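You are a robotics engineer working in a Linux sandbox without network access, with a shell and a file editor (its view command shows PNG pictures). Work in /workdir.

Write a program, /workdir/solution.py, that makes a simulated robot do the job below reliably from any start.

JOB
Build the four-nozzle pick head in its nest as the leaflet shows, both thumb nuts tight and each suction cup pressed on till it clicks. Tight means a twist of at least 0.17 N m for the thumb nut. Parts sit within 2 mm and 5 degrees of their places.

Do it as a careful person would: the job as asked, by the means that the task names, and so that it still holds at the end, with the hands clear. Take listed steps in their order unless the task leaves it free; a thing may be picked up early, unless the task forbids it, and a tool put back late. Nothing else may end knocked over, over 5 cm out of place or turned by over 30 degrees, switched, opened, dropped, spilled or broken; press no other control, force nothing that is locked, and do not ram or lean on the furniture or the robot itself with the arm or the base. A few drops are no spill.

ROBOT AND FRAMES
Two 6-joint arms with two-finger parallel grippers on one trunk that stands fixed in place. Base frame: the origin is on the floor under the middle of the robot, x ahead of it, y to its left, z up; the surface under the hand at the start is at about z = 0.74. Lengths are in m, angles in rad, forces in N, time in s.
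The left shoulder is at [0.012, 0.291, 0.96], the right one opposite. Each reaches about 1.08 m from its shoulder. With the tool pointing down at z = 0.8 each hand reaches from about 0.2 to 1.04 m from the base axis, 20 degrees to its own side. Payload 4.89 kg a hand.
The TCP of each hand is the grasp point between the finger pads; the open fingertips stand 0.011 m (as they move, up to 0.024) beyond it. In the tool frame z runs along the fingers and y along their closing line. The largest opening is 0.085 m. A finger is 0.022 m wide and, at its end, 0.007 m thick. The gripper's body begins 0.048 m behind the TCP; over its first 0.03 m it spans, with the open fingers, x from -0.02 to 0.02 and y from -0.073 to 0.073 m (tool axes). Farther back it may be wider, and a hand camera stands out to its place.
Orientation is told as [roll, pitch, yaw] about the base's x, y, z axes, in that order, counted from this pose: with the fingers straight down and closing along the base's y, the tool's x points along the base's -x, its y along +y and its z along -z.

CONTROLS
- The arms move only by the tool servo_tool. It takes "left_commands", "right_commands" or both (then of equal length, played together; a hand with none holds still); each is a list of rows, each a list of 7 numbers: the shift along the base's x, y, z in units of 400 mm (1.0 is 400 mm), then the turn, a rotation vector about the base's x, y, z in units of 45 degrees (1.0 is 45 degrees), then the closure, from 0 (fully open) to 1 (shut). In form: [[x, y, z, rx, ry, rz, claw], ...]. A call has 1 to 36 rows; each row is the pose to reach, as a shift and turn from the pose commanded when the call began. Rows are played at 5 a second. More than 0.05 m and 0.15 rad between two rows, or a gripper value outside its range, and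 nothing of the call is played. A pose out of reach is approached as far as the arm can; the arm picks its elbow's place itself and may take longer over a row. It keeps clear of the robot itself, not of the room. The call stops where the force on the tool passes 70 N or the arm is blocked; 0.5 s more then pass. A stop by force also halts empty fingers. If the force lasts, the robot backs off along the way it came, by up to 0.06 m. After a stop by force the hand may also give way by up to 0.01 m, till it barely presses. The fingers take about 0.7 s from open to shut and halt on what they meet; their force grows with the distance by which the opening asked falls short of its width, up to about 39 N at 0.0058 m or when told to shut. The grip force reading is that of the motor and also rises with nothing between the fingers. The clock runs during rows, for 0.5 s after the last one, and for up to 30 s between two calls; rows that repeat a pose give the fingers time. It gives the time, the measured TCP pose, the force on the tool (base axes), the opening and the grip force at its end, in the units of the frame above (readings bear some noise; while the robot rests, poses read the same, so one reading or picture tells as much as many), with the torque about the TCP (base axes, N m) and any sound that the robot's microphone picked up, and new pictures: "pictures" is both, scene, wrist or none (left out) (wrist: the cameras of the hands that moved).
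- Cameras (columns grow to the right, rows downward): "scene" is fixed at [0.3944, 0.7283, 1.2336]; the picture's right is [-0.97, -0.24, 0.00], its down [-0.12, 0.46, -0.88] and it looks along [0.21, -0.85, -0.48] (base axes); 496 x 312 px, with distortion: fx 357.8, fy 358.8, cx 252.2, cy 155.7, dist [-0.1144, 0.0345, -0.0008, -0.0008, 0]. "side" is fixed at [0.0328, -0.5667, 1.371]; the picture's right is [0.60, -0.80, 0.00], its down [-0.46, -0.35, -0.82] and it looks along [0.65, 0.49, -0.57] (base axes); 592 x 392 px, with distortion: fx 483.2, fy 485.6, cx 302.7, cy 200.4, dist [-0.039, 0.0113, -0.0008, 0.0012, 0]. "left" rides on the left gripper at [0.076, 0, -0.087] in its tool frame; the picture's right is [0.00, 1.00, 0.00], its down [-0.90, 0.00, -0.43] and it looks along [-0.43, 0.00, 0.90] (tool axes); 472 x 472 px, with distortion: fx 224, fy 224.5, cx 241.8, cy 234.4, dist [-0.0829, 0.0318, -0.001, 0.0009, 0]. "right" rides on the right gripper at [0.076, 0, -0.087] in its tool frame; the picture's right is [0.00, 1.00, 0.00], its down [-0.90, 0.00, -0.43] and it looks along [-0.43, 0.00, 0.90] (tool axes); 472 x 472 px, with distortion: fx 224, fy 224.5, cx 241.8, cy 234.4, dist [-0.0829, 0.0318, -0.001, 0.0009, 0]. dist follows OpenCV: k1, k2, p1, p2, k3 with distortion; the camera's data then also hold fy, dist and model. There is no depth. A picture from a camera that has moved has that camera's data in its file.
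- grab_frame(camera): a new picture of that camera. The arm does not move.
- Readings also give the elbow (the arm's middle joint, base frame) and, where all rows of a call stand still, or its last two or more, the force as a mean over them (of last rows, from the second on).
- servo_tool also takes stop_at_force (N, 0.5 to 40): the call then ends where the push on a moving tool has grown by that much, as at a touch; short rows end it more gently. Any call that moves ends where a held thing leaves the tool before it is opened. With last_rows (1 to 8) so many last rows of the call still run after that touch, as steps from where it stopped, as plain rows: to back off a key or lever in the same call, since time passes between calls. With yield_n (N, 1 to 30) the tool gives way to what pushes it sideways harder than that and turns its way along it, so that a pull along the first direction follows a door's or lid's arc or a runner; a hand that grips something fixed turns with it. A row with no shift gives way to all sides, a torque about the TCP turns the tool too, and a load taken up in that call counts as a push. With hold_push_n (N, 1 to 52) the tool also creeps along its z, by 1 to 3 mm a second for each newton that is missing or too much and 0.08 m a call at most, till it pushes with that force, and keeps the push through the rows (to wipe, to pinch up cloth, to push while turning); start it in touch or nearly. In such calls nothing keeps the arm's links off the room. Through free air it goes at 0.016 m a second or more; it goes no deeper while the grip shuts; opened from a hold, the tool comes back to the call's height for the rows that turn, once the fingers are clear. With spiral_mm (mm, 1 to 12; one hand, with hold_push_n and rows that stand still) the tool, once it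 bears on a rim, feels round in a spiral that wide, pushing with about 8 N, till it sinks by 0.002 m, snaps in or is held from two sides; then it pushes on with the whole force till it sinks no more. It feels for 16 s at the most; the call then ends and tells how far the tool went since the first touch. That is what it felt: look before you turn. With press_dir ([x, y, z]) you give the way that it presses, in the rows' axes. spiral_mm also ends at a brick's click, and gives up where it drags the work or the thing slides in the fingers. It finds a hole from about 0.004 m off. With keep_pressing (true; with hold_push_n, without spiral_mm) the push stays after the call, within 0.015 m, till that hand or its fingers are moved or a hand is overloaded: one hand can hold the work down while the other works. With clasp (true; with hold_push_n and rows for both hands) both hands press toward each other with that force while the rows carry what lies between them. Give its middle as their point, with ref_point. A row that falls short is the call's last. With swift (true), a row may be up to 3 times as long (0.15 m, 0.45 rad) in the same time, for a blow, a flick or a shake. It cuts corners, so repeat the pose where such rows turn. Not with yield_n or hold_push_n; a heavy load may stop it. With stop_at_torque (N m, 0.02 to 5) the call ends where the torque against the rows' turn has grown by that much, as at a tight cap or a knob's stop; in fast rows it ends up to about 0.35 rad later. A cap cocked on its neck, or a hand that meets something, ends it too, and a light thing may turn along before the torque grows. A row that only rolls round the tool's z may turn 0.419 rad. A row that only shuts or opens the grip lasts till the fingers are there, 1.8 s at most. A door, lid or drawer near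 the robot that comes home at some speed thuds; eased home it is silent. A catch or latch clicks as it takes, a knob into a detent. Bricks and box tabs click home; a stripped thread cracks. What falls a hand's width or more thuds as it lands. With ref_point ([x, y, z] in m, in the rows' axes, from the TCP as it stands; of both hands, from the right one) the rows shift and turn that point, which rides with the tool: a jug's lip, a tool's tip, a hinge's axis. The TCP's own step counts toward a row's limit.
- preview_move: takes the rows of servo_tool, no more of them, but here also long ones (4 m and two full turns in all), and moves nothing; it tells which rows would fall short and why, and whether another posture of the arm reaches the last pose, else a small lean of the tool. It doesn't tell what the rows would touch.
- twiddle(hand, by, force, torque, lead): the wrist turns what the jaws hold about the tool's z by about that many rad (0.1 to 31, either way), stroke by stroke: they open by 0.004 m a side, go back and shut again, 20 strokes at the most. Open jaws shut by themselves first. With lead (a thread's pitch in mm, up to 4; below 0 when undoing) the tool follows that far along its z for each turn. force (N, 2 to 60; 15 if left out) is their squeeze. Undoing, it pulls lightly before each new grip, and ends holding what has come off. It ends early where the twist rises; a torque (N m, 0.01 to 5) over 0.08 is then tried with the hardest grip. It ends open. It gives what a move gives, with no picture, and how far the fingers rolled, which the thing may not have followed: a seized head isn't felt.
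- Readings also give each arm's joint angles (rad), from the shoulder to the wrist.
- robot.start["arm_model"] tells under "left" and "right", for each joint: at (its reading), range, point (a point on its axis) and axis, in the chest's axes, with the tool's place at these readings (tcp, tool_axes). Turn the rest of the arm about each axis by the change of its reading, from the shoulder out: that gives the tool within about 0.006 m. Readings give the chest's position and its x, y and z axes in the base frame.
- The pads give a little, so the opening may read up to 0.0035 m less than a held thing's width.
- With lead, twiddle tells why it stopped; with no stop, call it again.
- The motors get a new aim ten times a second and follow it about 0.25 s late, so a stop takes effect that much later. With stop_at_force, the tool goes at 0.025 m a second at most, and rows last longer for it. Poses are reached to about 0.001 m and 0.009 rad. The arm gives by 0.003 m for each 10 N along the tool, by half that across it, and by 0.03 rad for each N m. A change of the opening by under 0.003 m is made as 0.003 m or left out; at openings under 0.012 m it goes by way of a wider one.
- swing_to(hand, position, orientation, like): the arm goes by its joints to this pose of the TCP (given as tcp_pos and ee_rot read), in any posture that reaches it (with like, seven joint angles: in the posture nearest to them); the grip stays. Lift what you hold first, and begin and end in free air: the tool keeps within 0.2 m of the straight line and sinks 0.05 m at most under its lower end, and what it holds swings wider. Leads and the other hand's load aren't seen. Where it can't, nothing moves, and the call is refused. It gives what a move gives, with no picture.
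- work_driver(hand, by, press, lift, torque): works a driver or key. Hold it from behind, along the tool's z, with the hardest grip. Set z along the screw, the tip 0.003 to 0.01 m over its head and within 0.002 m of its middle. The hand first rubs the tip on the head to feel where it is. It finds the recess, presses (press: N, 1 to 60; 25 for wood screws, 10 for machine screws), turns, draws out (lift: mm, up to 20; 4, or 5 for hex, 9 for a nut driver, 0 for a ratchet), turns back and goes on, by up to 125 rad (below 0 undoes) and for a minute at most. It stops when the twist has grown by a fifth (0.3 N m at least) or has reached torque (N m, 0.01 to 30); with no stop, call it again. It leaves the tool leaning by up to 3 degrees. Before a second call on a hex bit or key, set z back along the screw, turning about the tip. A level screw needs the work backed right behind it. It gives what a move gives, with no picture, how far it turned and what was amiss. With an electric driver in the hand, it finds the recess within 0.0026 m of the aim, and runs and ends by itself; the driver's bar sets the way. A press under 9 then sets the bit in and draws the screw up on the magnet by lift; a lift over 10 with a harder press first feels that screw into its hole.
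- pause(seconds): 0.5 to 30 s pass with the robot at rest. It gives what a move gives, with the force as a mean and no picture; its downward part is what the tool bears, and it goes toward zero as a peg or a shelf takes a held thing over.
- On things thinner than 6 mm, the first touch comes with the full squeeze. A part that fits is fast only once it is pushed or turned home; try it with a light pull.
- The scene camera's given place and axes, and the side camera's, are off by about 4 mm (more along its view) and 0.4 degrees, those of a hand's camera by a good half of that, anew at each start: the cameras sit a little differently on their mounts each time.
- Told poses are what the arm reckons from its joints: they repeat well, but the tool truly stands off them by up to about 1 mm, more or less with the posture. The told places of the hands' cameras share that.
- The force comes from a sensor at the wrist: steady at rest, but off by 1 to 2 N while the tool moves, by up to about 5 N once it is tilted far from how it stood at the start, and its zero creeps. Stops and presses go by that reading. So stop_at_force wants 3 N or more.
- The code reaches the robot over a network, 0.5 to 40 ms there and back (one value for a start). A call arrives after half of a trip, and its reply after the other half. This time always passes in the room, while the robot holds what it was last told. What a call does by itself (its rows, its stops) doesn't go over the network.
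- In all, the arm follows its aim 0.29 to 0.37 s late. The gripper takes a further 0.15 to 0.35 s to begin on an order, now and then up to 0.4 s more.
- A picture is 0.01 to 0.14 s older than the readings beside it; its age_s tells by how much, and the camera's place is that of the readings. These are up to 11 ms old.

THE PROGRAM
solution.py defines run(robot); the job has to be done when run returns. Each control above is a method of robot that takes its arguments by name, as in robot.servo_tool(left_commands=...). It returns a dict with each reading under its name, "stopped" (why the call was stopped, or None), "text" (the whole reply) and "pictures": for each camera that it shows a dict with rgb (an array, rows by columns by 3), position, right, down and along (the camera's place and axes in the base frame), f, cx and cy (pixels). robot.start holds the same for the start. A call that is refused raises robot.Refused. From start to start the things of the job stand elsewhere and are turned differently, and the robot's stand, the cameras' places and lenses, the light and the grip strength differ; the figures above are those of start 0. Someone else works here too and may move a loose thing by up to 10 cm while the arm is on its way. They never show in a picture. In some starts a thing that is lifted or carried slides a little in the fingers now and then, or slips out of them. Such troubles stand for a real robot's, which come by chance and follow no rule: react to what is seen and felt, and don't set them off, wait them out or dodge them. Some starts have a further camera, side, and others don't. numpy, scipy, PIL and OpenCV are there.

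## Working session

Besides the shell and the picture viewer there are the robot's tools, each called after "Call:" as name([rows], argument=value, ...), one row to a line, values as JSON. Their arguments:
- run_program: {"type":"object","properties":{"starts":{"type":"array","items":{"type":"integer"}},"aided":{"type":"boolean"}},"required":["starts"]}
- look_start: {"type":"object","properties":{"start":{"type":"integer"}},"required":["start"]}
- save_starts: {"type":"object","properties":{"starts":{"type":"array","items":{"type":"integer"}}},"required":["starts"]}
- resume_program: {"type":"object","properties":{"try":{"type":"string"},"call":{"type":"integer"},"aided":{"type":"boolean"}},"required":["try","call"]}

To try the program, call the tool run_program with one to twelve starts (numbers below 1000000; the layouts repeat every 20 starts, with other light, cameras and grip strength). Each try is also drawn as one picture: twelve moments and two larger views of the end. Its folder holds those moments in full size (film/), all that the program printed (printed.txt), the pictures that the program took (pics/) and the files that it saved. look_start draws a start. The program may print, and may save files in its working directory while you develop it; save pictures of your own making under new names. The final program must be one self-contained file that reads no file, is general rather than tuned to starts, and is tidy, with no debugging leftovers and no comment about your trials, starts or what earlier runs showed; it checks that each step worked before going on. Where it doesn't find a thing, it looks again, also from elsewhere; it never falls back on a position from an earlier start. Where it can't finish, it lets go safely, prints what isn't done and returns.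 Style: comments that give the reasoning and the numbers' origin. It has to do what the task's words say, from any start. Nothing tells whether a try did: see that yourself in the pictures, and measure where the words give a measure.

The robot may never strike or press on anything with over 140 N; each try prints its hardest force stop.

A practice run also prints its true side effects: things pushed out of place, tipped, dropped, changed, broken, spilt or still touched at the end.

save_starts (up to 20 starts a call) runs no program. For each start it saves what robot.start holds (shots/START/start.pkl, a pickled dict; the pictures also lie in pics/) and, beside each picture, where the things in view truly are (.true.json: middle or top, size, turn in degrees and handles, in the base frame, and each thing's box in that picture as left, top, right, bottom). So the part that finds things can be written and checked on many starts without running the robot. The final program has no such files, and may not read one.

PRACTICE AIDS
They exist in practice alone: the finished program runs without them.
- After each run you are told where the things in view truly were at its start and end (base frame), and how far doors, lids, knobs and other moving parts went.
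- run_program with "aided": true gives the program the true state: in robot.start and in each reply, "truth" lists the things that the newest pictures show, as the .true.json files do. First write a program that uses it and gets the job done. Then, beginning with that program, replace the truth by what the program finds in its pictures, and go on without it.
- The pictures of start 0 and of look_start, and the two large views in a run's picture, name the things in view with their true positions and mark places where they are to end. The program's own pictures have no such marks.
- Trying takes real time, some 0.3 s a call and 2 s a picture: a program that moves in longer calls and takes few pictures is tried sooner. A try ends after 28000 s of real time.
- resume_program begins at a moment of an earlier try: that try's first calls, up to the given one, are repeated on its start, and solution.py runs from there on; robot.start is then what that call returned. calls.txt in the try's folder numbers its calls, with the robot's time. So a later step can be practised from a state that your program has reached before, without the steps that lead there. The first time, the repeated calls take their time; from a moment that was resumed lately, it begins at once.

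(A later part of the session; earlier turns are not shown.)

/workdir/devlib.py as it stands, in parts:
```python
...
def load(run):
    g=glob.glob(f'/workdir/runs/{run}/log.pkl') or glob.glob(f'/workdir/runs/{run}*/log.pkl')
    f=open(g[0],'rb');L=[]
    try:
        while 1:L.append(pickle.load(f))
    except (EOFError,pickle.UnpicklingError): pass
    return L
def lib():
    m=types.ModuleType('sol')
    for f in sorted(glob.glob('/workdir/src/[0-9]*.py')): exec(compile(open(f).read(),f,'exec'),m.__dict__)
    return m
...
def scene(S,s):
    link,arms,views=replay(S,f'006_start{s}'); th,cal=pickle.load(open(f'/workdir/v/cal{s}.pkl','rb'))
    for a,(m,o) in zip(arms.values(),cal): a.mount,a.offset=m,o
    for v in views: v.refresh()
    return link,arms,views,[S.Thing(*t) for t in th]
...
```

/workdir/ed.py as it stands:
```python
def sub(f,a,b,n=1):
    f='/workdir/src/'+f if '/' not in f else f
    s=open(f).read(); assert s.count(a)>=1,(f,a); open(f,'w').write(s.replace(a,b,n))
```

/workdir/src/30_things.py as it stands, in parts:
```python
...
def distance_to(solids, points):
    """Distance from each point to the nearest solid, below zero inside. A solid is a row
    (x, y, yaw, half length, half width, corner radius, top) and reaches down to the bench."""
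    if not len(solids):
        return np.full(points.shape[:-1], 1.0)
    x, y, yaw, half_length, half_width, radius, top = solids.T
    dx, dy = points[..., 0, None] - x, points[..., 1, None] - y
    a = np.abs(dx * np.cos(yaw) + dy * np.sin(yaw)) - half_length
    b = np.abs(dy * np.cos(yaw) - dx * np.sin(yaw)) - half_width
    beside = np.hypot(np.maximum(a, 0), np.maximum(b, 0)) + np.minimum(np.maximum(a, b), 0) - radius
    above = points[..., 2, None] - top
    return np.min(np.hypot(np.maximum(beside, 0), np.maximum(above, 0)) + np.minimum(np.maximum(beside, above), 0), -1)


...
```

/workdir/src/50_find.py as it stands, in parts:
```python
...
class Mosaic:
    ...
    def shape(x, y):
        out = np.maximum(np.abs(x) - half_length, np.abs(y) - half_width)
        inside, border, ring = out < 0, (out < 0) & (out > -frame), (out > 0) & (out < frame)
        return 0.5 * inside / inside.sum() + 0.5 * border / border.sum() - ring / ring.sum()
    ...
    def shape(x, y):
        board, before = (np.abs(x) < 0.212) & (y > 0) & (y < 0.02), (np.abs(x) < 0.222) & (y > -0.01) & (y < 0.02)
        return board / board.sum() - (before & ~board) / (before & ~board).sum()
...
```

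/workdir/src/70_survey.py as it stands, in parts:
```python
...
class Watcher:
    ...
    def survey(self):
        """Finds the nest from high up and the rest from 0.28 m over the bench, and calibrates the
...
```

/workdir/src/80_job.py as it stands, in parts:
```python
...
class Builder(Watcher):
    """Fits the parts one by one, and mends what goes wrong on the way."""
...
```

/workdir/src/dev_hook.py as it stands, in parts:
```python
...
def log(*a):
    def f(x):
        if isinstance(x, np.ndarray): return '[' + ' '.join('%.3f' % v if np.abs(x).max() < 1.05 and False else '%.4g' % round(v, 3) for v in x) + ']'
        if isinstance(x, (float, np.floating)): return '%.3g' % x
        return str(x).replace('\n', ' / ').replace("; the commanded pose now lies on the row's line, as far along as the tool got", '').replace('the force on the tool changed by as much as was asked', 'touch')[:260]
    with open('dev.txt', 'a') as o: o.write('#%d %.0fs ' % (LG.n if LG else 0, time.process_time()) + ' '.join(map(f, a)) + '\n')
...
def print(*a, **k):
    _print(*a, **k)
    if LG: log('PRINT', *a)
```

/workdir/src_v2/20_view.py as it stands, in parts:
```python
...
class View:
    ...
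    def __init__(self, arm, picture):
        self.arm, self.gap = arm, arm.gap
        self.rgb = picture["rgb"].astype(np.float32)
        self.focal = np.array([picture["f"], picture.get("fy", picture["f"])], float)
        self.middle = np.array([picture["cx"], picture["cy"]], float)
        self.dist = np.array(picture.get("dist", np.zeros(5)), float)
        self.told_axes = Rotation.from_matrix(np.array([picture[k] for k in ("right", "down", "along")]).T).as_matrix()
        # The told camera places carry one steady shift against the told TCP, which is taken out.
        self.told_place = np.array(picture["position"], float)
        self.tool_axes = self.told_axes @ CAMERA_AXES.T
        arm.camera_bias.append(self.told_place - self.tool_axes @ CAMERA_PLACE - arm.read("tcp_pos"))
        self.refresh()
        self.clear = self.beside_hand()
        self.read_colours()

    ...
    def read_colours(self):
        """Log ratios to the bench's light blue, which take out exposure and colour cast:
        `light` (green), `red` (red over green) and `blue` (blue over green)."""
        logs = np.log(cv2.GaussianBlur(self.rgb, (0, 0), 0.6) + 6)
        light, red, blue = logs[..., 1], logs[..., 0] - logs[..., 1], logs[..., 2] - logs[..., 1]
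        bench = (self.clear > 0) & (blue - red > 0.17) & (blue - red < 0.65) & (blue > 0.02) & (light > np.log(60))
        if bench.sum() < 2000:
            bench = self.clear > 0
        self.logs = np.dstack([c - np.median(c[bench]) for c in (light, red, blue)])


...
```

Call:
run_program(starts=[22,27,35,36,30,33,1009,1011,1012,1017,1018,1019], aided=true)

```text
start 22: the program ran to its end; ended at 822 s after 337 calls; force stops 0; side effects: none; picture: runs/014_start22/film.png
truly, at the start (base frame, m): manifold block middle [0.774, 0.022, 0.777], turned 110.0 degrees; guide bush middle [0.747, 0.311, 0.753], turned 179.0 degrees; nozzle shaft middle [0.642, 0.329, 0.777], turned -88.0 degrees; guide bush middle [0.483, 0.119, 0.753], turned -76.0 degrees; nozzle shaft middle [0.643, 0.288, 0.777], turned -88.0 degrees; guide bush middle [0.519, 0.272, 0.753], turned 117.0 degrees; nozzle shaft middle [0.644, 0.246, 0.777], turned -88.0 degrees; guide bush middle [0.658, 0.384, 0.753], turned 73.0 degrees; nozzle shaft middle [0.646, 0.204, 0.777], turned -88.0 degrees; spacer sleeve middle [0.492, -0.342, 0.757], turned 65.0 degrees; spacer sleeve middle [0.819, -0.189, 0.757], turned 39.0 degrees; keeper bar middle [0.499, -0.068, 0.744], turned 165.0 degrees; suction cup middle [0.78, -0.31, 0.751], turned -20.0 degrees; suction cup middle [0.576, -0.005, 0.751], turned 133.0 degrees; suction cup middle [0.605, 0.048, 0.748], turned 88.0 degrees; suction cup middle [0.535, 0.04, 0.751], turned -174.0 degrees
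truly, at the end (base frame, m): manifold block middle [0.655, 0.04, 0.787], turned 90.0 degrees; guide bush middle [0.655, 0.053, 0.773], turned 179.0 degrees; nozzle shaft middle [0.655, 0.001, 0.797], turned -88.0 degrees; guide bush middle [0.655, 0.079, 0.773], turned -76.0 degrees; nozzle shaft middle [0.655, 0.027, 0.797], turned -88.0 degrees; guide bush middle [0.655, 0.001, 0.773], turned -139.0 degrees; nozzle shaft middle [0.655, 0.053, 0.797], turned -88.0 degrees; guide bush middle [0.655, 0.027, 0.773], turned 76.0 degrees; nozzle shaft middle [0.655, 0.079, 0.797], turned -88.0 degrees; spacer sleeve middle [0.655, -0.036, 0.791], turned 65.0 degrees; spacer sleeve middle [0.655, 0.116, 0.791], turned 39.0 degrees; keeper bar middle [0.655, 0.04, 0.812], turned 90.0 degrees; suction cup middle [0.655, 0.079, 0.831], turned -18.0 degrees; suction cup middle [0.655, 0.053, 0.831], turned 88.0 degrees; suction cup middle [0.655, 0.027, 0.831], turned 76.0 degrees; suction cup middle [0.655, 0.001, 0.831], turned -174.0 degrees
the left hand was stopped: stopped in row 4 (left hand): the held thing left the tool; the commanded pose is now the measured one; trying again
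the left hand was stopped: stopped in row 10 (left hand): the held thing left the tool; the commanded pose is now the measured one; trying again
the right hand was stopped: stopped in row 4 (right hand): the held thing left the tool; the commanded pose is now the measured one; trying again
left 0 cpu 36 clock 821.6

start 27: the program did not end by itself; ended at 70 s after 49 calls; force stops 0; side effects: none; picture: runs/014_start27/film.png
truly, at the start (base frame, m): manifold block middle [0.69, 0.052, 0.777], turned -114.0 degrees; guide bush middle [0.474, 0.166, 0.761], turned 10.0 degrees; nozzle shaft middle [0.635, 0.308, 0.777], turned -93.0 degrees; guide bush middle [0.669, 0.364, 0.753], turned 22.0 degrees; nozzle shaft middle [0.633, 0.266, 0.777], turned -93.0 degrees; guide bush middle [0.582, 0.399, 0.753], turned -99.0 degrees; nozzle shaft middle [0.631, 0.224, 0.777], turned -93.0 degrees; guide bush middle [0.49, -0.023, 0.753], turned 174.0 degrees; nozzle shaft middle [0.628, 0.182, 0.777], turned -93.0 degrees; spacer sleeve middle [0.761, -0.091, 0.757], turned -20.0 degrees; spacer sleeve middle [0.413, -0.106, 0.757], turned -80.0 degrees; keeper bar middle [0.394, 0.155, 0.744], turned 16.0 degrees; suction cup middle [0.698, -0.11, 0.751], turned 115.0 degrees; suction cup middle [0.494, -0.277, 0.751], turned 89.0 degrees; suction cup middle [0.784, -0.165, 0.751], turned 32.0 degrees; suction cup middle [0.419, -0.196, 0.751], turned -8.0 degrees
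truly, at the end (base frame, m): manifold block middle [0.69, 0.052, 0.777], turned -114.0 degrees; guide bush middle [0.474, 0.166, 0.761], turned 10.0 degrees; nozzle shaft middle [0.635, 0.308, 0.777], turned -93.0 degrees; guide bush middle [0.669, 0.364, 0.753], turned 22.0 degrees; nozzle shaft middle [0.633, 0.266, 0.777], turned -93.0 degrees; guide bush middle [0.582, 0.399, 0.753], turned -99.0 degrees; nozzle shaft middle [0.631, 0.224, 0.777], turned -93.0 degrees; guide bush middle [0.49, -0.023, 0.753], turned 174.0 degrees; nozzle shaft middle [0.628, 0.182, 0.777], turned -93.0 degrees; spacer sleeve middle [0.761, -0.091, 0.757], turned -20.0 degrees; spacer sleeve middle [0.413, -0.106, 0.757], turned -80.0 degrees; keeper bar middle [0.394, 0.155, 0.744], turned 16.0 degrees; suction cup middle [0.698, -0.11, 0.751], turned 115.0 degrees; suction cup middle [0.494, -0.277, 0.751], turned 89.0 degrees; suction cup middle [0.784, -0.165, 0.751], turned 32.0 degrees; suction cup middle [0.419, -0.196, 0.751], turned -8.0 degrees

start 35: the program ran to its end; ended at 1083 s after 441 calls; force stops 0; side effects: none; picture: runs/014_start35/film.png
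truly, at the start (base frame, m): manifold block middle [0.747, 0.1, 0.777], turned -96.0 degrees; guide bush middle [0.622, 0.431, 0.753], turned 17.0 degrees; nozzle shaft middle [0.53, 0.372, 0.777], turned -62.0 degrees; guide bush middle [0.69, 0.201, 0.753], turned -160.0 degrees; nozzle shaft middle [0.55, 0.335, 0.777], turned -62.0 degrees; guide bush middle [0.424, -0.015, 0.753], turned -102.0 degrees; nozzle shaft middle [0.569, 0.298, 0.777], turned -62.0 degrees; guide bush middle [0.59, -0.087, 0.758], turned 5.0 degrees; nozzle shaft middle [0.589, 0.261, 0.777], turned -62.0 degrees; spacer sleeve middle [0.522, 0.084, 0.757], turned 21.0 degrees; spacer sleeve middle [0.488, -0.349, 0.757], turned 59.0 degrees; keeper bar middle [0.418, -0.092, 0.744], turned -122.0 degrees; suction cup middle [0.552, -0.302, 0.751], turned 162.0 degrees; suction cup middle [0.653, 0.015, 0.747], turned -87.0 degrees; suction cup middle [0.604, -0.145, 0.76], turned 159.0 degrees; suction cup middle [0.74, -0.08, 0.751], turned -145.0 degrees
truly, at the end (base frame, m): manifold block middle [0.605, 0.04, 0.787], turned -90.0 degrees; guide bush middle [0.606, 0.053, 0.773], turned 18.0 degrees; nozzle shaft middle [0.606, 0.001, 0.797], turned -61.0 degrees; guide bush middle [0.605, 0.079, 0.773], turned -161.0 degrees; nozzle shaft middle [0.606, 0.027, 0.797], turned -61.0 degrees; guide bush middle [0.605, 0.001, 0.773], turned -17.0 degrees; nozzle shaft middle [0.606, 0.053, 0.797], turned -61.0 degrees; guide bush middle [0.606, 0.027, 0.773], turned -71.0 degrees; nozzle shaft middle [0.606, 0.079, 0.797], turned -62.0 degrees; spacer sleeve middle [0.606, 0.116, 0.791], turned 21.0 degrees; spacer sleeve middle [0.605, -0.036, 0.791], turned 51.0 degrees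; keeper bar middle [0.606, 0.04, 0.812], turned -90.0 degrees; suction cup middle [0.606, 0.027, 0.832], turned 163.0 degrees; suction cup middle [0.653, 0.015, 0.747], turned -87.0 degrees; suction cup middle [0.606, 0.079, 0.831], turned 160.0 degrees; suction cup middle [0.606, 0.053, 0.831], turned -145.0 degrees
the left hand was stopped: stopped in row 5 (left hand): the held thing left the tool; the commanded pose is now the measured one; trying again
the left hand was stopped: stopped in row 20 (left hand): the held thing left the tool; the commanded pose is now the measured one; trying again
the right hand was stopped: stopped in row 8 (right hand): the held thing left the tool; the commanded pose is now the measured one; trying again
the right hand was stopped: stopped in row 9 (right hand): the held thing left the tool; the commanded pose is now the measured one; trying again
the blue cup is not where it was; trying again
the blue cup is not where it was; trying again
the blue cup is not where it was; trying again
the blue cup is not where it was; trying again
the blue cup is not where it was; trying again
the blue cup is not where it was; trying again
the blue cup is not where it was; trying again
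the blue cup is not where it was; trying again
the blue cup is not where it was; trying again
left 1 cpu 57 clock 1083.2

start 36: the program did not end by itself; ended at 72 s after 49 calls; force stops 0; side effects: none; picture: runs/014_start36/film.png
truly, at the start (base frame, m): manifold block middle [0.849, -0.074, 0.777], turned -86.0 degrees; guide bush middle [0.811, 0.249, 0.753], turned 137.0 degrees; nozzle shaft middle [0.781, 0.185, 0.777], turned -90.0 degrees; guide bush middle [0.746, -0.002, 0.763], turned -169.0 degrees; nozzle shaft middle [0.781, 0.143, 0.777], turned -90.0 degrees; guide bush middle [0.689, 0.174, 0.753], turned 12.0 degrees; nozzle shaft middle [0.781, 0.101, 0.777], turned -90.0 degrees; guide bush middle [0.823, 0.209, 0.753], turned 77.0 degrees; nozzle shaft middle [0.781, 0.059, 0.777], turned -90.0 degrees; spacer sleeve middle [0.854, -0.405, 0.757], turned -133.0 degrees; spacer sleeve middle [0.84, -0.496, 0.757], turned -5.0 degrees; keeper bar middle [0.599, -0.094, 0.744], turned 169.0 degrees; suction cup middle [0.625, -0.181, 0.751], turned -77.0 degrees; suction cup middle [0.581, -0.339, 0.751], turned 10.0 degrees; suction cup middle [0.916, -0.428, 0.751], turned -147.0 degrees; suction cup middle [0.829, -0.455, 0.751], turned 30.0 degrees
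truly, at the end (base frame, m): manifold block middle [0.849, -0.074, 0.777], turned -86.0 degrees; guide bush middle [0.811, 0.249, 0.753], turned 137.0 degrees; nozzle shaft middle [0.781, 0.185, 0.777], turned -90.0 degrees; guide bush middle [0.746, -0.002, 0.763], turned -169.0 degrees; nozzle shaft middle [0.781, 0.143, 0.777], turned -90.0 degrees; guide bush middle [0.689, 0.174, 0.753], turned 12.0 degrees; nozzle shaft middle [0.781, 0.101, 0.777], turned -90.0 degrees; guide bush middle [0.823, 0.209, 0.753], turned 77.0 degrees; nozzle shaft middle [0.781, 0.059, 0.777], turned -90.0 degrees; spacer sleeve middle [0.854, -0.405, 0.757], turned -133.0 degrees; spacer sleeve middle [0.84, -0.496, 0.757], turned -5.0 degrees; keeper bar middle [0.599, -0.094, 0.744], turned 169.0 degrees; suction cup middle [0.625, -0.181, 0.751], turned -77.0 degrees; suction cup middle [0.581, -0.339, 0.751], turned 10.0 degrees; suction cup middle [0.916, -0.428, 0.751], turned -147.0 degrees; suction cup middle [0.829, -0.455, 0.751], turned 30.0 degrees

start 30: the program ran to its end; ended at 270 s after 184 calls; force stops 0; side effects: none; picture: runs/014_start30/film.png
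truly, at the start (base frame, m): manifold block middle [0.667, -0.004, 0.777], turned 102.0 degrees; guide bush middle [0.458, 0.17, 0.753], turned 82.0 degrees; nozzle shaft middle [0.64, 0.263, 0.777], turned -94.0 degrees; guide bush middle [0.478, 0.116, 0.753], turned 102.0 degrees; nozzle shaft middle [0.637, 0.221, 0.777], turned -94.0 degrees; guide bush middle [0.522, 0.301, 0.753], turned 46.0 degrees; nozzle shaft middle [0.634, 0.179, 0.777], turned -94.0 degrees; guide bush middle [0.523, -0.185, 0.753], turned 30.0 degrees; nozzle shaft middle [0.631, 0.137, 0.777], turned -94.0 degrees; spacer sleeve middle [0.54, -0.105, 0.757], turned -13.0 degrees; spacer sleeve middle [0.508, 0.01, 0.757], turned -116.0 degrees; keeper bar middle [0.463, -0.155, 0.744], turned -84.0 degrees; suction cup middle [0.635, -0.237, 0.76], turned 91.0 degrees; suction cup middle [0.488, -0.025, 0.751], turned -18.0 degrees; suction cup middle [0.604, -0.024, 0.761], turned 176.0 degrees; suction cup middle [0.624, -0.436, 0.751], turned -23.0 degrees
truly, at the end (base frame, m): manifold block middle [0.615, -0.05, 0.793], turned 90.0 degrees; guide bush middle [0.458, 0.17, 0.753], turned 82.0 degrees; nozzle shaft middle [0.64, 0.263, 0.777], turned -94.0 degrees; guide bush middle [0.478, 0.116, 0.753], turned 102.0 degrees; nozzle shaft middle [0.637, 0.221, 0.777], turned -94.0 degrees; guide bush middle [0.522, 0.301, 0.753], turned 46.0 degrees; nozzle shaft middle [0.634, 0.179, 0.777], turned -94.0 degrees; guide bush middle [0.523, -0.185, 0.753], turned 30.0 degrees; nozzle shaft middle [0.631, 0.137, 0.777], turned -94.0 degrees; spacer sleeve middle [0.54, -0.105, 0.757], turned -13.0 degrees; spacer sleeve middle [0.508, 0.01, 0.757], turned -116.0 degrees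; keeper bar middle [0.463, -0.155, 0.744], turned -84.0 degrees; suction cup middle [0.635, -0.237, 0.76], turned 91.0 degrees; suction cup middle [0.488, -0.025, 0.751], turned -18.0 degrees; suction cup middle [0.43, 0.036, 0.751], turned 176.0 degrees; suction cup middle [0.624, -0.436, 0.751], turned -23.0 degrees
the left hand was stopped: stopped in row 6 (left hand): the held thing left the tool; the commanded pose is now the measured one; trying again
left 18 cpu 43 clock 270.2

start 33: the program ran to its end; ended at 760 s after 268 calls; force stops 0; side effects: none; picture: runs/014_start33/film.png
truly, at the start (base frame, m): manifold block middle [0.511, 0.069, 0.777], turned -163.0 degrees; guide bush middle [0.517, 0.225, 0.753], turned -63.0 degrees; nozzle shaft middle [0.771, 0.254, 0.777], turned -122.0 degrees; guide bush middle [0.656, 0.362, 0.753], turned 46.0 degrees; nozzle shaft middle [0.749, 0.218, 0.777], turned -122.0 degrees; guide bush middle [0.652, 0.255, 0.753], turned 151.0 degrees; nozzle shaft middle [0.726, 0.183, 0.777], turned -122.0 degrees; guide bush middle [0.711, -0.121, 0.753], turned 45.0 degrees; nozzle shaft middle [0.704, 0.147, 0.777], turned -122.0 degrees; spacer sleeve middle [0.726, 0.086, 0.757], turned 158.0 degrees; spacer sleeve middle [0.568, -0.128, 0.757], turned -115.0 degrees; keeper bar middle [0.526, -0.037, 0.744], turned 19.0 degrees; suction cup middle [0.896, -0.314, 0.751], turned -176.0 degrees; suction cup middle [0.653, -0.056, 0.761], turned -154.0 degrees; suction cup middle [0.793, -0.194, 0.751], turned -91.0 degrees; suction cup middle [0.511, -0.308, 0.751], turned 147.0 degrees
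truly, at the end (base frame, m): manifold block middle [0.655, -0.01, 0.787], turned -90.0 degrees; guide bush middle [0.655, -0.023, 0.773], turned -63.0 degrees; nozzle shaft middle [0.655, -0.049, 0.797], turned -122.0 degrees; guide bush middle [0.655, -0.049, 0.773], turned 46.0 degrees; nozzle shaft middle [0.655, -0.023, 0.797], turned -122.0 degrees; guide bush middle [0.655, 0.003, 0.773], turned 148.0 degrees; nozzle shaft middle [0.655, 0.003, 0.797], turned -122.0 degrees; guide bush middle [0.655, 0.029, 0.773], turned 45.0 degrees; nozzle shaft middle [0.656, 0.029, 0.797], turned -122.0 degrees; spacer sleeve middle [0.656, 0.065, 0.791], turned 158.0 degrees; spacer sleeve middle [0.655, -0.086, 0.791], turned -115.0 degrees; keeper bar middle [0.655, -0.01, 0.812], turned 90.0 degrees; suction cup middle [0.655, -0.023, 0.831], turned 155.0 degrees; suction cup middle [0.655, 0.003, 0.831], turned -154.0 degrees; suction cup middle [0.656, 0.029, 0.831], turned -91.0 degrees; suction cup middle [0.655, -0.049, 0.831], turned 147.0 degrees
the right hand was stopped: stopped in row 5 (right hand): the held thing left the tool; the commanded pose is now the measured one; trying again
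left 0 cpu 31 clock 760.4

start 1009: the program ran to its end; ended at 279 s after 149 calls; force stops 0; side effects: none; picture: runs/014_start1009/film.png
truly, at the start (base frame, m): manifold block middle [0.758, 0.034, 0.777], turned -89.0 degrees; guide bush middle [0.501, 0.052, 0.753], turned 84.0 degrees; nozzle shaft middle [0.716, 0.333, 0.777], turned -93.0 degrees; guide bush middle [0.514, 0.314, 0.753], turned 60.0 degrees; nozzle shaft middle [0.713, 0.291, 0.777], turned -93.0 degrees; guide bush middle [0.745, 0.258, 0.753], turned 127.0 degrees; nozzle shaft middle [0.711, 0.249, 0.777], turned -93.0 degrees; guide bush middle [0.564, 0.416, 0.753], turned -12.0 degrees; nozzle shaft middle [0.709, 0.207, 0.777], turned -93.0 degrees; spacer sleeve middle [0.69, -0.232, 0.757], turned -9.0 degrees; spacer sleeve middle [0.693, -0.047, 0.757], turned -22.0 degrees; keeper bar middle [0.44, 0.129, 0.744], turned 97.0 degrees; suction cup middle [0.768, -0.332, 0.751], turned -50.0 degrees; suction cup middle [0.667, 0.144, 0.751], turned 173.0 degrees; suction cup middle [0.479, -0.128, 0.751], turned -86.0 degrees; suction cup middle [0.516, 0.089, 0.751], turned -117.0 degrees
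truly, at the end (base frame, m): manifold block middle [0.655, 0.038, 0.777], turned -89.0 degrees; guide bush middle [0.501, 0.052, 0.753], turned 84.0 degrees; nozzle shaft middle [0.716, 0.333, 0.777], turned -93.0 degrees; guide bush middle [0.514, 0.314, 0.753], turned 60.0 degrees; nozzle shaft middle [0.713, 0.291, 0.777], turned -93.0 degrees; guide bush middle [0.745, 0.258, 0.753], turned 127.0 degrees; nozzle shaft middle [0.711, 0.249, 0.777], turned -93.0 degrees; guide bush middle [0.564, 0.416, 0.753], turned -12.0 degrees; nozzle shaft middle [0.709, 0.207, 0.777], turned -93.0 degrees; spacer sleeve middle [0.69, -0.232, 0.757], turned -9.0 degrees; spacer sleeve middle [0.693, -0.047, 0.757], turned -22.0 degrees; keeper bar middle [0.44, 0.129, 0.744], turned 97.0 degrees; suction cup middle [0.768, -0.332, 0.751], turned -50.0 degrees; suction cup middle [0.649, 0.145, 0.747], turned -179.0 degrees; suction cup middle [0.479, -0.128, 0.751], turned -86.0 degrees; suction cup middle [0.516, 0.089, 0.751], turned -117.0 degrees
sabotage; trying again
sabotage; trying again
there is no way to take the blue cup; trying again
there is no way to take the blue cup; trying again
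there is no way to take the blue cup; trying again
there is no way to take the blue cup; trying again
there is no way to take the blue cup; trying again
there is no way to take the blue cup; trying again
there is no way to take the blue cup; trying again
left 18 cpu 112 clock 279.4

start 1011: the program ran to its end; ended at 650 s after 404 calls; force stops 0; side effects: none; picture: runs/014_start1011/film.png
truly, at the start (base frame, m): manifold block middle [0.846, 0.023, 0.777], turned 89.0 degrees; guide bush middle [0.793, 0.063, 0.753], turned 74.0 degrees; nozzle shaft middle [0.808, 0.391, 0.777], turned -97.0 degrees; guide bush middle [0.87, 0.235, 0.753], turned -22.0 degrees; nozzle shaft middle [0.802, 0.35, 0.777], turned -97.0 degrees; guide bush middle [0.655, 0.116, 0.753], turned -115.0 degrees; nozzle shaft middle [0.797, 0.308, 0.777], turned -97.0 degrees; guide bush middle [0.623, -0.053, 0.753], turned 74.0 degrees; nozzle shaft middle [0.792, 0.266, 0.777], turned -97.0 degrees; spacer sleeve middle [0.844, 0.148, 0.757], turned 173.0 degrees; spacer sleeve middle [0.615, 0.133, 0.757], turned 33.0 degrees; keeper bar middle [0.534, 0.237, 0.744], turned 110.0 degrees; suction cup middle [0.925, -0.148, 0.751], turned 127.0 degrees; suction cup middle [0.715, -0.221, 0.76], turned -41.0 degrees; suction cup middle [0.859, -0.134, 0.751], turned -87.0 degrees; suction cup middle [0.648, 0.044, 0.751], turned -15.0 degrees
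truly, at the end (base frame, m): manifold block middle [0.755, 0.09, 0.787], turned 90.0 degrees; guide bush middle [0.755, 0.052, 0.773], turned 79.0 degrees; nozzle shaft middle [0.755, 0.052, 0.797], turned -119.0 degrees; guide bush middle [0.756, 0.103, 0.773], turned -22.0 degrees; nozzle shaft middle [0.756, 0.078, 0.797], turned -143.0 degrees; guide bush middle [0.755, 0.129, 0.773], turned -115.0 degrees; nozzle shaft middle [0.756, 0.103, 0.797], turned -97.0 degrees; guide bush middle [0.755, 0.078, 0.773], turned 74.0 degrees; nozzle shaft middle [0.755, 0.129, 0.797], turned -97.0 degrees; spacer sleeve middle [0.755, 0.166, 0.791], turned 145.0 degrees; spacer sleeve middle [0.756, 0.015, 0.791], turned 122.0 degrees; keeper bar middle [0.707, 0.126, 0.744], turned 90.0 degrees; suction cup middle [0.925, -0.148, 0.751], turned 127.0 degrees; suction cup middle [0.715, -0.221, 0.76], turned -41.0 degrees; suction cup middle [0.859, -0.134, 0.751], turned -87.0 degrees; suction cup middle [0.639, 0.005, 0.751], turned -15.0 degrees
sabotage; trying again
sabotage; trying again
sabotage; trying again
sabotage; trying again
sabotage; trying again
sabotage; trying again
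sabotage; trying again
sabotage; trying again
sabotage; trying again
there is no way to take the bar; trying again
there is no way to take the bar; trying again
there is no way to take the bar; trying again
there is no way to take the bar; trying again
there is no way to take the bar; trying again
there is no way to take the bar; trying again
there is no way to take the bar; trying again
there is no way to take the bar; trying again
left 7 cpu 118 clock 650.1

start 1012: the program ran to its end; ended at 467 s after 325 calls; force stops 0; side effects: none; picture: runs/014_start1012/film.png
truly, at the start (base frame, m): manifold block middle [0.863, -0.031, 0.777], turned -80.0 degrees; guide bush middle [0.786, 0.329, 0.753], turned -72.0 degrees; nozzle shaft middle [0.65, 0.295, 0.777], turned -75.0 degrees; guide bush middle [0.67, -0.089, 0.753], turned -137.0 degrees; nozzle shaft middle [0.662, 0.254, 0.777], turned -75.0 degrees; guide bush middle [0.758, 0.114, 0.753], turned -159.0 degrees; nozzle shaft middle [0.673, 0.214, 0.777], turned -75.0 degrees; guide bush middle [0.75, 0.027, 0.763], turned -178.0 degrees; nozzle shaft middle [0.684, 0.173, 0.777], turned -75.0 degrees; spacer sleeve middle [0.799, 0.025, 0.757], turned 50.0 degrees; spacer sleeve middle [0.841, 0.089, 0.757], turned -55.0 degrees; keeper bar middle [0.553, 0.019, 0.744], turned 161.0 degrees; suction cup middle [0.85, -0.39, 0.751], turned -9.0 degrees; suction cup middle [0.754, -0.385, 0.751], turned -172.0 degrees; suction cup middle [0.685, -0.017, 0.751], turned 7.0 degrees; suction cup middle [0.867, -0.234, 0.751], turned 36.0 degrees
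truly, at the end (base frame, m): manifold block middle [0.755, -0.01, 0.787], turned -90.0 degrees; guide bush middle [0.755, -0.049, 0.773], turned -72.0 degrees; nozzle shaft middle [0.755, -0.049, 0.797], turned -75.0 degrees; guide bush middle [0.755, 0.003, 0.773], turned -137.0 degrees; nozzle shaft middle [0.755, -0.023, 0.797], turned -75.0 degrees; guide bush middle [0.755, 0.029, 0.773], turned -158.0 degrees; nozzle shaft middle [0.755, 0.003, 0.797], turned -67.0 degrees; guide bush middle [0.755, -0.023, 0.773], turned -177.0 degrees; nozzle shaft middle [0.755, 0.028, 0.797], turned -75.0 degrees; spacer sleeve middle [0.755, 0.066, 0.791], turned 125.0 degrees; spacer sleeve middle [0.755, -0.087, 0.791], turned -55.0 degrees; keeper bar middle [0.693, -0.012, 0.753], turned 92.0 degrees; suction cup middle [0.85, -0.39, 0.751], turned -9.0 degrees; suction cup middle [0.754, -0.385, 0.751], turned -172.0 degrees; suction cup middle [0.675, -0.016, 0.751], turned 5.0 degrees; suction cup middle [0.867, -0.234, 0.751], turned 36.0 degrees
sabotage; trying again
sabotage; trying again
sabotage; trying again
sabotage; trying again
left 7 cpu 46 clock 467.1

start 1017: the program did not end by itself; ended at 69 s after 49 calls; force stops 0; side effects: none; picture: runs/014_start1017/film.png
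truly, at the start (base frame, m): manifold block middle [0.832, 0.136, 0.777], turned -78.0 degrees; guide bush middle [0.57, 0.24, 0.753], turned 30.0 degrees; nozzle shaft middle [0.741, 0.311, 0.777], turned -86.0 degrees; guide bush middle [0.644, 0.031, 0.753], turned 35.0 degrees; nozzle shaft middle [0.743, 0.27, 0.777], turned -86.0 degrees; guide bush middle [0.688, 0.374, 0.753], turned 146.0 degrees; nozzle shaft middle [0.746, 0.228, 0.777], turned -86.0 degrees; guide bush middle [0.555, 0.068, 0.753], turned 58.0 degrees; nozzle shaft middle [0.749, 0.186, 0.777], turned -86.0 degrees; spacer sleeve middle [0.817, -0.172, 0.757], turned -64.0 degrees; spacer sleeve middle [0.648, -0.011, 0.757], turned 90.0 degrees; keeper bar middle [0.585, 0.352, 0.744], turned -70.0 degrees; suction cup middle [0.598, -0.304, 0.751], turned -109.0 degrees; suction cup middle [0.705, 0.018, 0.761], turned 103.0 degrees; suction cup middle [0.876, -0.243, 0.751], turned 8.0 degrees; suction cup middle [0.573, -0.071, 0.751], turned 78.0 degrees
truly, at the end (base frame, m): manifold block middle [0.832, 0.136, 0.777], turned -78.0 degrees; guide bush middle [0.57, 0.24, 0.753], turned 30.0 degrees; nozzle shaft middle [0.741, 0.311, 0.777], turned -86.0 degrees; guide bush middle [0.644, 0.031, 0.753], turned 35.0 degrees; nozzle shaft middle [0.743, 0.27, 0.777], turned -86.0 degrees; guide bush middle [0.688, 0.374, 0.753], turned 146.0 degrees; nozzle shaft middle [0.746, 0.228, 0.777], turned -86.0 degrees; guide bush middle [0.555, 0.068, 0.753], turned 58.0 degrees; nozzle shaft middle [0.749, 0.186, 0.777], turned -86.0 degrees; spacer sleeve middle [0.817, -0.172, 0.757], turned -64.0 degrees; spacer sleeve middle [0.648, -0.011, 0.757], turned 90.0 degrees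; keeper bar middle [0.585, 0.352, 0.744], turned -70.0 degrees; suction cup middle [0.598, -0.304, 0.751], turned -109.0 degrees; suction cup middle [0.705, 0.018, 0.761], turned 103.0 degrees; suction cup middle [0.876, -0.243, 0.751], turned 8.0 degrees; suction cup middle [0.573, -0.071, 0.751], turned 78.0 degrees

start 1018: the program did not end by itself; ended at 108 s after 63 calls; force stops 0; side effects: ph block is still touched; picture: runs/014_start1018/film.png
truly, at the start (base frame, m): manifold block middle [0.764, -0.016, 0.777], turned 87.0 degrees; guide bush middle [0.621, 0.117, 0.753], turned 53.0 degrees; nozzle shaft middle [0.729, 0.289, 0.777], turned -60.0 degrees; guide bush middle [0.531, 0.271, 0.753], turned 158.0 degrees; nozzle shaft middle [0.75, 0.252, 0.777], turned -60.0 degrees; guide bush middle [0.579, -0.032, 0.753], turned -94.0 degrees; nozzle shaft middle [0.771, 0.216, 0.777], turned -60.0 degrees; guide bush middle [0.561, 0.324, 0.753], turned 172.0 degrees; nozzle shaft middle [0.791, 0.18, 0.777], turned -60.0 degrees; spacer sleeve middle [0.76, -0.273, 0.757], turned -83.0 degrees; spacer sleeve middle [0.557, -0.287, 0.767], turned -73.0 degrees; keeper bar middle [0.416, -0.052, 0.744], turned 83.0 degrees; suction cup middle [0.816, -0.064, 0.751], turned -21.0 degrees; suction cup middle [0.518, 0.007, 0.751], turned -133.0 degrees; suction cup middle [0.645, -0.088, 0.761], turned -128.0 degrees; suction cup middle [0.753, -0.172, 0.751], turned -93.0 degrees
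truly, at the end (base frame, m): manifold block middle [0.764, -0.017, 0.777], turned 87.0 degrees; guide bush middle [0.621, 0.117, 0.753], turned 53.0 degrees; nozzle shaft middle [0.729, 0.289, 0.777], turned -60.0 degrees; guide bush middle [0.531, 0.271, 0.753], turned 158.0 degrees; nozzle shaft middle [0.75, 0.252, 0.777], turned -60.0 degrees; guide bush middle [0.579, -0.032, 0.753], turned -94.0 degrees; nozzle shaft middle [0.771, 0.216, 0.777], turned -60.0 degrees; guide bush middle [0.561, 0.324, 0.753], turned 172.0 degrees; nozzle shaft middle [0.791, 0.18, 0.777], turned -60.0 degrees; spacer sleeve middle [0.76, -0.273, 0.757], turned -83.0 degrees; spacer sleeve middle [0.557, -0.287, 0.767], turned -73.0 degrees; keeper bar middle [0.416, -0.052, 0.744], turned 83.0 degrees; suction cup middle [0.816, -0.064, 0.751], turned -21.0 degrees; suction cup middle [0.518, 0.007, 0.751], turned -133.0 degrees; suction cup middle [0.645, -0.088, 0.761], turned -128.0 degrees; suction cup middle [0.753, -0.172, 0.751], turned -93.0 degrees
sabotage; trying again

start 1019: the program ran to its end; ended at 582 s after 310 calls; force stops 0; side effects: none; picture: runs/014_start1019/film.png
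truly, at the start (base frame, m): manifold block middle [0.834, -0.042, 0.777], turned -94.0 degrees; guide bush middle [0.587, 0.22, 0.753], turned -145.0 degrees; nozzle shaft middle [0.776, 0.272, 0.777], turned -107.0 degrees; guide bush middle [0.616, 0.17, 0.753], turned -113.0 degrees; nozzle shaft middle [0.764, 0.232, 0.777], turned -107.0 degrees; guide bush middle [0.763, -0.065, 0.753], turned 10.0 degrees; nozzle shaft middle [0.751, 0.192, 0.777], turned -107.0 degrees; guide bush middle [0.867, 0.113, 0.753], turned 48.0 degrees; nozzle shaft middle [0.738, 0.152, 0.777], turned -107.0 degrees; spacer sleeve middle [0.547, -0.199, 0.757], turned -83.0 degrees; spacer sleeve middle [0.623, -0.184, 0.757], turned 166.0 degrees; keeper bar middle [0.502, -0.088, 0.744], turned 13.0 degrees; suction cup middle [0.563, -0.077, 0.759], turned 72.0 degrees; suction cup middle [0.863, -0.213, 0.751], turned 57.0 degrees; suction cup middle [0.767, 0.054, 0.751], turned -164.0 degrees; suction cup middle [0.735, -0.317, 0.76], turned 7.0 degrees
truly, at the end (base frame, m): manifold block middle [0.705, -0.01, 0.787], turned -90.0 degrees; guide bush middle [0.705, -0.049, 0.773], turned -148.0 degrees; nozzle shaft middle [0.705, -0.023, 0.797], turned -93.0 degrees; guide bush middle [0.705, 0.003, 0.773], turned -113.0 degrees; nozzle shaft middle [0.759, 0.07, 0.748], turned -153.0 degrees; guide bush middle [0.705, 0.029, 0.773], turned 27.0 degrees; nozzle shaft middle [0.705, 0.003, 0.797], turned -108.0 degrees; guide bush middle [0.705, -0.023, 0.773], turned 48.0 degrees; nozzle shaft middle [0.705, 0.029, 0.797], turned -109.0 degrees; spacer sleeve middle [0.547, -0.199, 0.757], turned -83.0 degrees; spacer sleeve middle [0.623, -0.184, 0.757],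 turned 166.0 degrees; keeper bar middle [0.502, -0.088, 0.744], turned 13.0 degrees; suction cup middle [0.563, -0.077, 0.759], turned 72.0 degrees; suction cup middle [0.863, -0.213, 0.751], turned 57.0 degrees; suction cup middle [0.779, 0.069, 0.748], turned -172.0 degrees; suction cup middle [0.735, -0.317, 0.76], turned 7.0 degrees
sabotage; trying again
sabotage; trying again
sabotage; trying again
sabotage; trying again
sabotage; trying again
the fingers missed the shaft; trying again
the fingers missed the shaft; trying again
there is no way to take the black cup; trying again
there is no way to take the black cup; trying again
there is no way to take the black cup; trying again
there is no way to take the black cup; trying again
there is no way to take the black cup; trying again
there is no way to take the black cup; trying again
there is no way to take the black cup; trying again
left 10 cpu 311 clock 581.9
```

```bash
cd /workdir; for s in 27 36 1017 1018; do echo == $s; ls -la --time-style=full-iso runs/014_start$s | awk '{print $5,$7,$9}' | tr '\n' ';' | cut -c1-600; echo; cat runs/014_start$s/printed.txt | tail -5; cat runs/014_start$s/dev.txt | tail -8 | cut -c1-300; tail -3 runs/014_start$s/calls.txt | cut -c1-200; done; for r in runs/014_start*; do echo $r $(stat -c '%w | %y' $r/log.pkl | cut -c12-19,50-58) $(head -1 $r/dev.txt | cut -c1-300); done
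```

```text
== 27
  ;4096 03:18:07.037218768 .;4096 03:17:08.689221388 ..;1010 00:00:00.000000000 calls.txt;4096 03:18:07.025218769 film;1229683 00:00:00.000000000 film.png;20063787 03:17:38.053220070 log.pkl;4096 03:17:38.035424062 pics;0 03:16:00.749564505 printed.txt;91146 03:16:00.213240842 solution.py;

47 67.3 s grab_frame
48 70.3 s servo_tool
49 70.3 s grab_frame
== 36
  ;4096 03:20:55.501211202 .;4096 03:17:08.689221388 ..;1008 00:00:00.000000000 calls.txt;4096 03:20:55.485211203 film;1381165 00:00:00.000000000 film.png;20063739 03:18:44.661217078 log.pkl;4096 03:20:47.433211565 pics;0 03:17:06.202401430 printed.txt;91146 03:17:05.661774528 solution.py;

47 68.8 s grab_frame
48 71.8 s servo_tool
49 71.8 s grab_frame
== 1017
  ;4096 03:18:03.765218915 .;4096 03:17:08.689221388 ..;1008 00:00:00.000000000 calls.txt;4096 03:18:03.749218916 film;1312626 00:00:00.000000000 film.png;20063796 03:17:36.285220149 log.pkl;4096 03:17:36.273046236 pics;0 03:16:00.967920011 printed.txt;91146 03:16:00.404833840 solution.py;

47 65.4 s grab_frame
48 68.6 s servo_tool
49 68.6 s grab_frame
== 1018
  ;4096 03:21:15.817210290 .;4096 03:17:08.689221388 ..;1307 00:00:00.000000000 calls.txt;489 03:19:00.259897160 dev.txt;4096 03:21:15.801210291 film;1362051 00:00:00.000000000 film.png;22126313 03:19:00.257216378 log.pkl;4096 03:18:51.431525437 pics;23 03:19:00.257216378 printed.txt;91146 03:16:33.401129923 solution.py;43576 03:18:28.750814577 state_49.pkl;

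sabotage; trying again
#49 21s survey nes 0.61 rac 0.94 sha 0.86 blo 0.93 bar 0.89 sha 0.72 sha 0.64 sha 0.71 sha 0.70 nut 0.91 blu 0.89 sle 0.89 bla 0.89 blu 0.89 nut 0.88 sle 0.85 bus 0.84 bus 0.76 bus 0.75 bus 0.74 bla 0.44
#49 21s ==== STEP 0 block 49
#54 22s inspect black cup [0.645 -0.087 0.75] [0 0 1] 0.315
#57 22s hover block left [-0.417 0.303 0] 0.958
#59 22s grip [0.298 0.24 0.512] 33.8
#62 22s SABOTAGE block 2 6 [0.764 -0.016 0.784]
#63 22s still held 0.0338
#63 22s PRINT sabotage; trying again
61 104.5 s servo_tool
62 105.9 s servo_tool
63 107.9 s servo_tool
runs/014_start1009 03:16:3403:25:07. #49 14s survey nes 0.61 rac 0.98 sha 0.87 blo 0.93 bar 0.96 sha 0.77 sha 0.68 sha 0.71 sha 0.70 bla 0.97 bla 0.96 blu 0.91 nut 0.90 sle 0.89 blu 0.89 sle 0.88 nut 0.88 bus 0.85 bus 0.81 bus 0.81 bus 0.74
runs/014_start1011 03:17:0803:32:58. #49 24s survey nes 0.63 sha 0.89 rac 0.97 blo 0.92 bar 0.94 sha 0.77 sha 0.73 sha 0.72 sha 0.66 blu 0.91 nut 0.91 bla 0.90 sle 0.89 nut 0.88 blu 0.88 sle 0.87 bla 0.87 bus 0.86 bus 0.82 bus 0.81 bus 0.80
runs/014_start1012 03:16:0203:27:39. #49 15s survey nes 0.56 rac 0.98 sha 0.91 blo 0.95 bar 0.95 sha 0.76 sha 0.73 sha 0.71 sha 0.70 bla 0.96 bla 0.96 nut 0.92 blu 0.92 blu 0.92 nut 0.90 sle 0.89 sle 0.88 bus 0.86 bus 0.83 bus 0.78 bus 0.73
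runs/014_start1017 03:16:0203:17:36.
runs/014_start1018 03:16:3503:19:00. #49 21s survey nes 0.61 rac 0.94 sha 0.86 blo 0.93 bar 0.89 sha 0.72 sha 0.64 sha 0.71 sha 0.70 nut 0.91 blu 0.89 sle 0.89 bla 0.89 blu 0.89 nut 0.88 sle 0.85 bus 0.84 bus 0.76 bus 0.75 bus 0.74 bla 0.44
runs/014_start1019 03:16:3503:33:27. #49 15s survey nes 0.57 rac 0.97 sha 0.88 blo 0.94 bar 0.88 sha 0.76 sha 0.71 sha 0.69 sha 0.70 bla 0.98 nut 0.96 nut 0.93 blu 0.92 sle 0.92 sle 0.91 blu 0.89 bus 0.88 bus 0.88 bla 0.87 bus 0.84 bus 0.83
runs/014_start22 03:16:3403:41:41. #49 16s survey nes 0.63 rac 0.96 sha 0.83 blo 0.93 bar 0.92 sha 0.68 sha 0.66 sha 0.65 sha 0.66 bla 0.91 blu 0.90 nut 0.90 nut 0.88 blu 0.88 bus 0.85 sle 0.83 bus 0.83 bla 0.82 bus 0.79 bus 0.77 sle 0.73
runs/014_start27 03:16:0203:17:38.
runs/014_start30 03:17:0703:25:12. #49 26s survey nes 0.55 sha 0.93 rac 0.94 blo 0.93 bar 0.96 sha 0.73 sha 0.70 sha 0.73 sha 0.62 bla 0.96 nut 0.95 nut 0.92 sle 0.91 blu 0.91 blu 0.90 sle 0.90 bus 0.88 bus 0.86 bus 0.85 bus 0.85 bla 0.68
runs/014_start33 03:16:0203:41:33. #49 16s survey nes 0.64 rac 0.99 sha 0.93 blo 0.93 bar 0.96 sha 0.68 sha 0.70 sha 0.67 sha 0.64 nut 0.94 sle 0.93 bla 0.92 blu 0.92 bla 0.92 nut 0.89 sle 0.89 bus 0.88 bus 0.85 bus 0.80 bus 0.80 blu 0.69
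runs/014_start35 03:17:0903:49:04. #49 25s survey nes 0.50 sha 0.93 rac 0.94 blo 0.87 bar 0.86 sha 0.71 sha 0.72 sha 0.72 sha 0.66 sle 0.90 bus 0.90 blu 0.90 bla 0.89 nut 0.88 bla 0.87 nut 0.86 bus 0.84 blu 0.83 bus 0.78 bus 0.76 sle 0.75
runs/014_start36 03:17:0603:18:44.cat: runs/014_start27/dev.txt: No such file or directory
cat: runs/014_start36/dev.txt: No such file or directory
cat: runs/014_start1017/dev.txt: No such file or directory
head: cannot open 'runs/014_start1017/dev.txt' for reading: No such file or directory
head: cannot open 'runs/014_start27/dev.txt' for reading: No such file or directory
head: cannot open 'runs/014_start36/dev.txt' for reading: No such file or directory
```

```bash
cd /workdir && free -m; cat /sys/fs/cgroup/memory.max /sys/fs/cgroup/memory.peak /sys/fs/cgroup/memory.events 2>/dev/null; dmesg 2>/dev/null | tail -5; nproc; cat > t15.py <<'EOF'
# replays a run's log through the present code as far as the survey; reports memory and what it finds
from devlib import *
import sys,time,resource
S=lib(); S.log=lambda *a:None
class Rob:
    def __init__(s,run):
        s.f=open(f'/workdir/runs/{run}/log.pkl','rb'); s.start=pickle.load(s.f)[2]
    def __getattr__(s,n):
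        def f(**kw):
            m,k,o=pickle.load(s.f); assert m==n,(m,n); return o
        return f
for run in sys.argv[1:]:
    t=time.process_time(); job=S.Builder(Rob(run)); job.survey()
    print(run,'%.0fs %dMB'%(time.process_time()-t,resource.getrusage(0).ru_maxrss/1024),' '.join('%s%s%.2f'%(t.kind[:3],'~'*int(not t.upright),t.score) for t in job.scene.things))
EOF
python3 t15.py 014_start27; python3 t15.py 014_start36 014_start1017
```

```text
               total        used        free      shared  buff/cache   available
Mem:            3984         323        3528          13         356        3661
Swap:              0           0           0
2
014_start27 16s 1216MB nes0.55 rac0.99 sha0.91 blo0.94 bar0.90 sha0.74 sha0.68 sha0.70 sha0.61 bla0.96 blu0.94 bla0.93 blu0.91 nut0.87 sle0.87 bus0.85 sle0.85 nut0.85 bus0.84 bus0.81 bus0.81
014_start36 17s 1217MB nes0.56 sha0.91 rac0.98 blo0.93 bar0.94 sha0.72 sha0.72 sha0.71 sha0.68 bla0.96 bla0.94 sle0.93 nut0.93 sle0.92 nut~0.91 blu0.91 blu0.90 bus0.84 bus0.84 bus0.83 bus0.77
014_start1017 16s 1219MB nes0.49 rac0.94 sha0.89 blo0.94 bar0.95 sha0.71 sha0.72 sha0.67 sha0.66 bla0.94 nut0.93 nut0.93 bla0.93 sle0.90 blu0.89 bus0.88 bus0.88 sle0.87 bus0.86 bus0.79 blu0.72
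```

```bash
cd /workdir && python3 - <<'EOF'
from ed import sub
sub('30_things.py','''        return np.full(points.shape[:-1], 1.0)
''','''        return np.full(points.shape[:-1], 1.0)
    if len(solids) > 1 and points.size * len(solids) > 3e5:     # one by one, to save memory
        return functools.reduce(np.minimum, (distance_to(solid[None], points) for solid in solids))
''')
sub('20_view.py','''self.rgb = picture["rgb"].astype(np.float32)''','''self.rgb = np.ascontiguousarray(picture["rgb"], np.uint8)''')
sub('20_view.py','''cv2.GaussianBlur(self.rgb, (0, 0), 0.6)''','''cv2.GaussianBlur(self.rgb.astype(np.float32), (0, 0), 0.6)''')
EOF
python3 t15.py 014_start27; grep -v "follow\|seated\|grip\|tap \[" runs/014_start30/dev.txt | cut -c1-200 | head -40; echo; grep -h "tap" runs/014_start30/dev.txt | cut -c1-100 | head -8
```

```text
014_start27 13s 260MB nes0.55 rac0.99 sha0.91 blo0.94 bar0.90 sha0.74 sha0.68 sha0.70 sha0.62 bla0.96 blu0.94 bla0.93 blu0.91 nut0.87 sle0.87 bus0.86 sle0.85 nut0.85 bus0.84 bus0.81 bus0.81
#49 26s survey nes 0.55 sha 0.93 rac 0.94 blo 0.93 bar 0.96 sha 0.73 sha 0.70 sha 0.73 sha 0.62 bla 0.96 nut 0.95 nut 0.92 sle 0.91 blu 0.91 blu 0.90 sle 0.90 bus 0.88 bus 0.86 bus 0.85 bus 0.85 bla 0
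#49 26s ==== STEP 0 block 49
#49 26s ASIDE black cup [0.604 -0.023 0.75] [0 0 1] -> [0.43 0.035 0.74] [0 0 1]
#52 26s hover black cup left [0.359 0.306 0] 0.715
#59 26s placed black cup [0.43 0.037 0.74] 0.972
#62 27s hover block left [0.38 -0.308 0] 0.97
#65 27s PRINT the left hand was stopped: stopped in row 6 (left hand): the held thing left the tool; the commanded pose is now the measured one; trying again
#184 43s PRINT left 18 cpu 43 clock 270

#56 26s tap [0.528 0.232 0] [-0.1 -0.7 0.9] stopped in row 1 (left hand): touch
```

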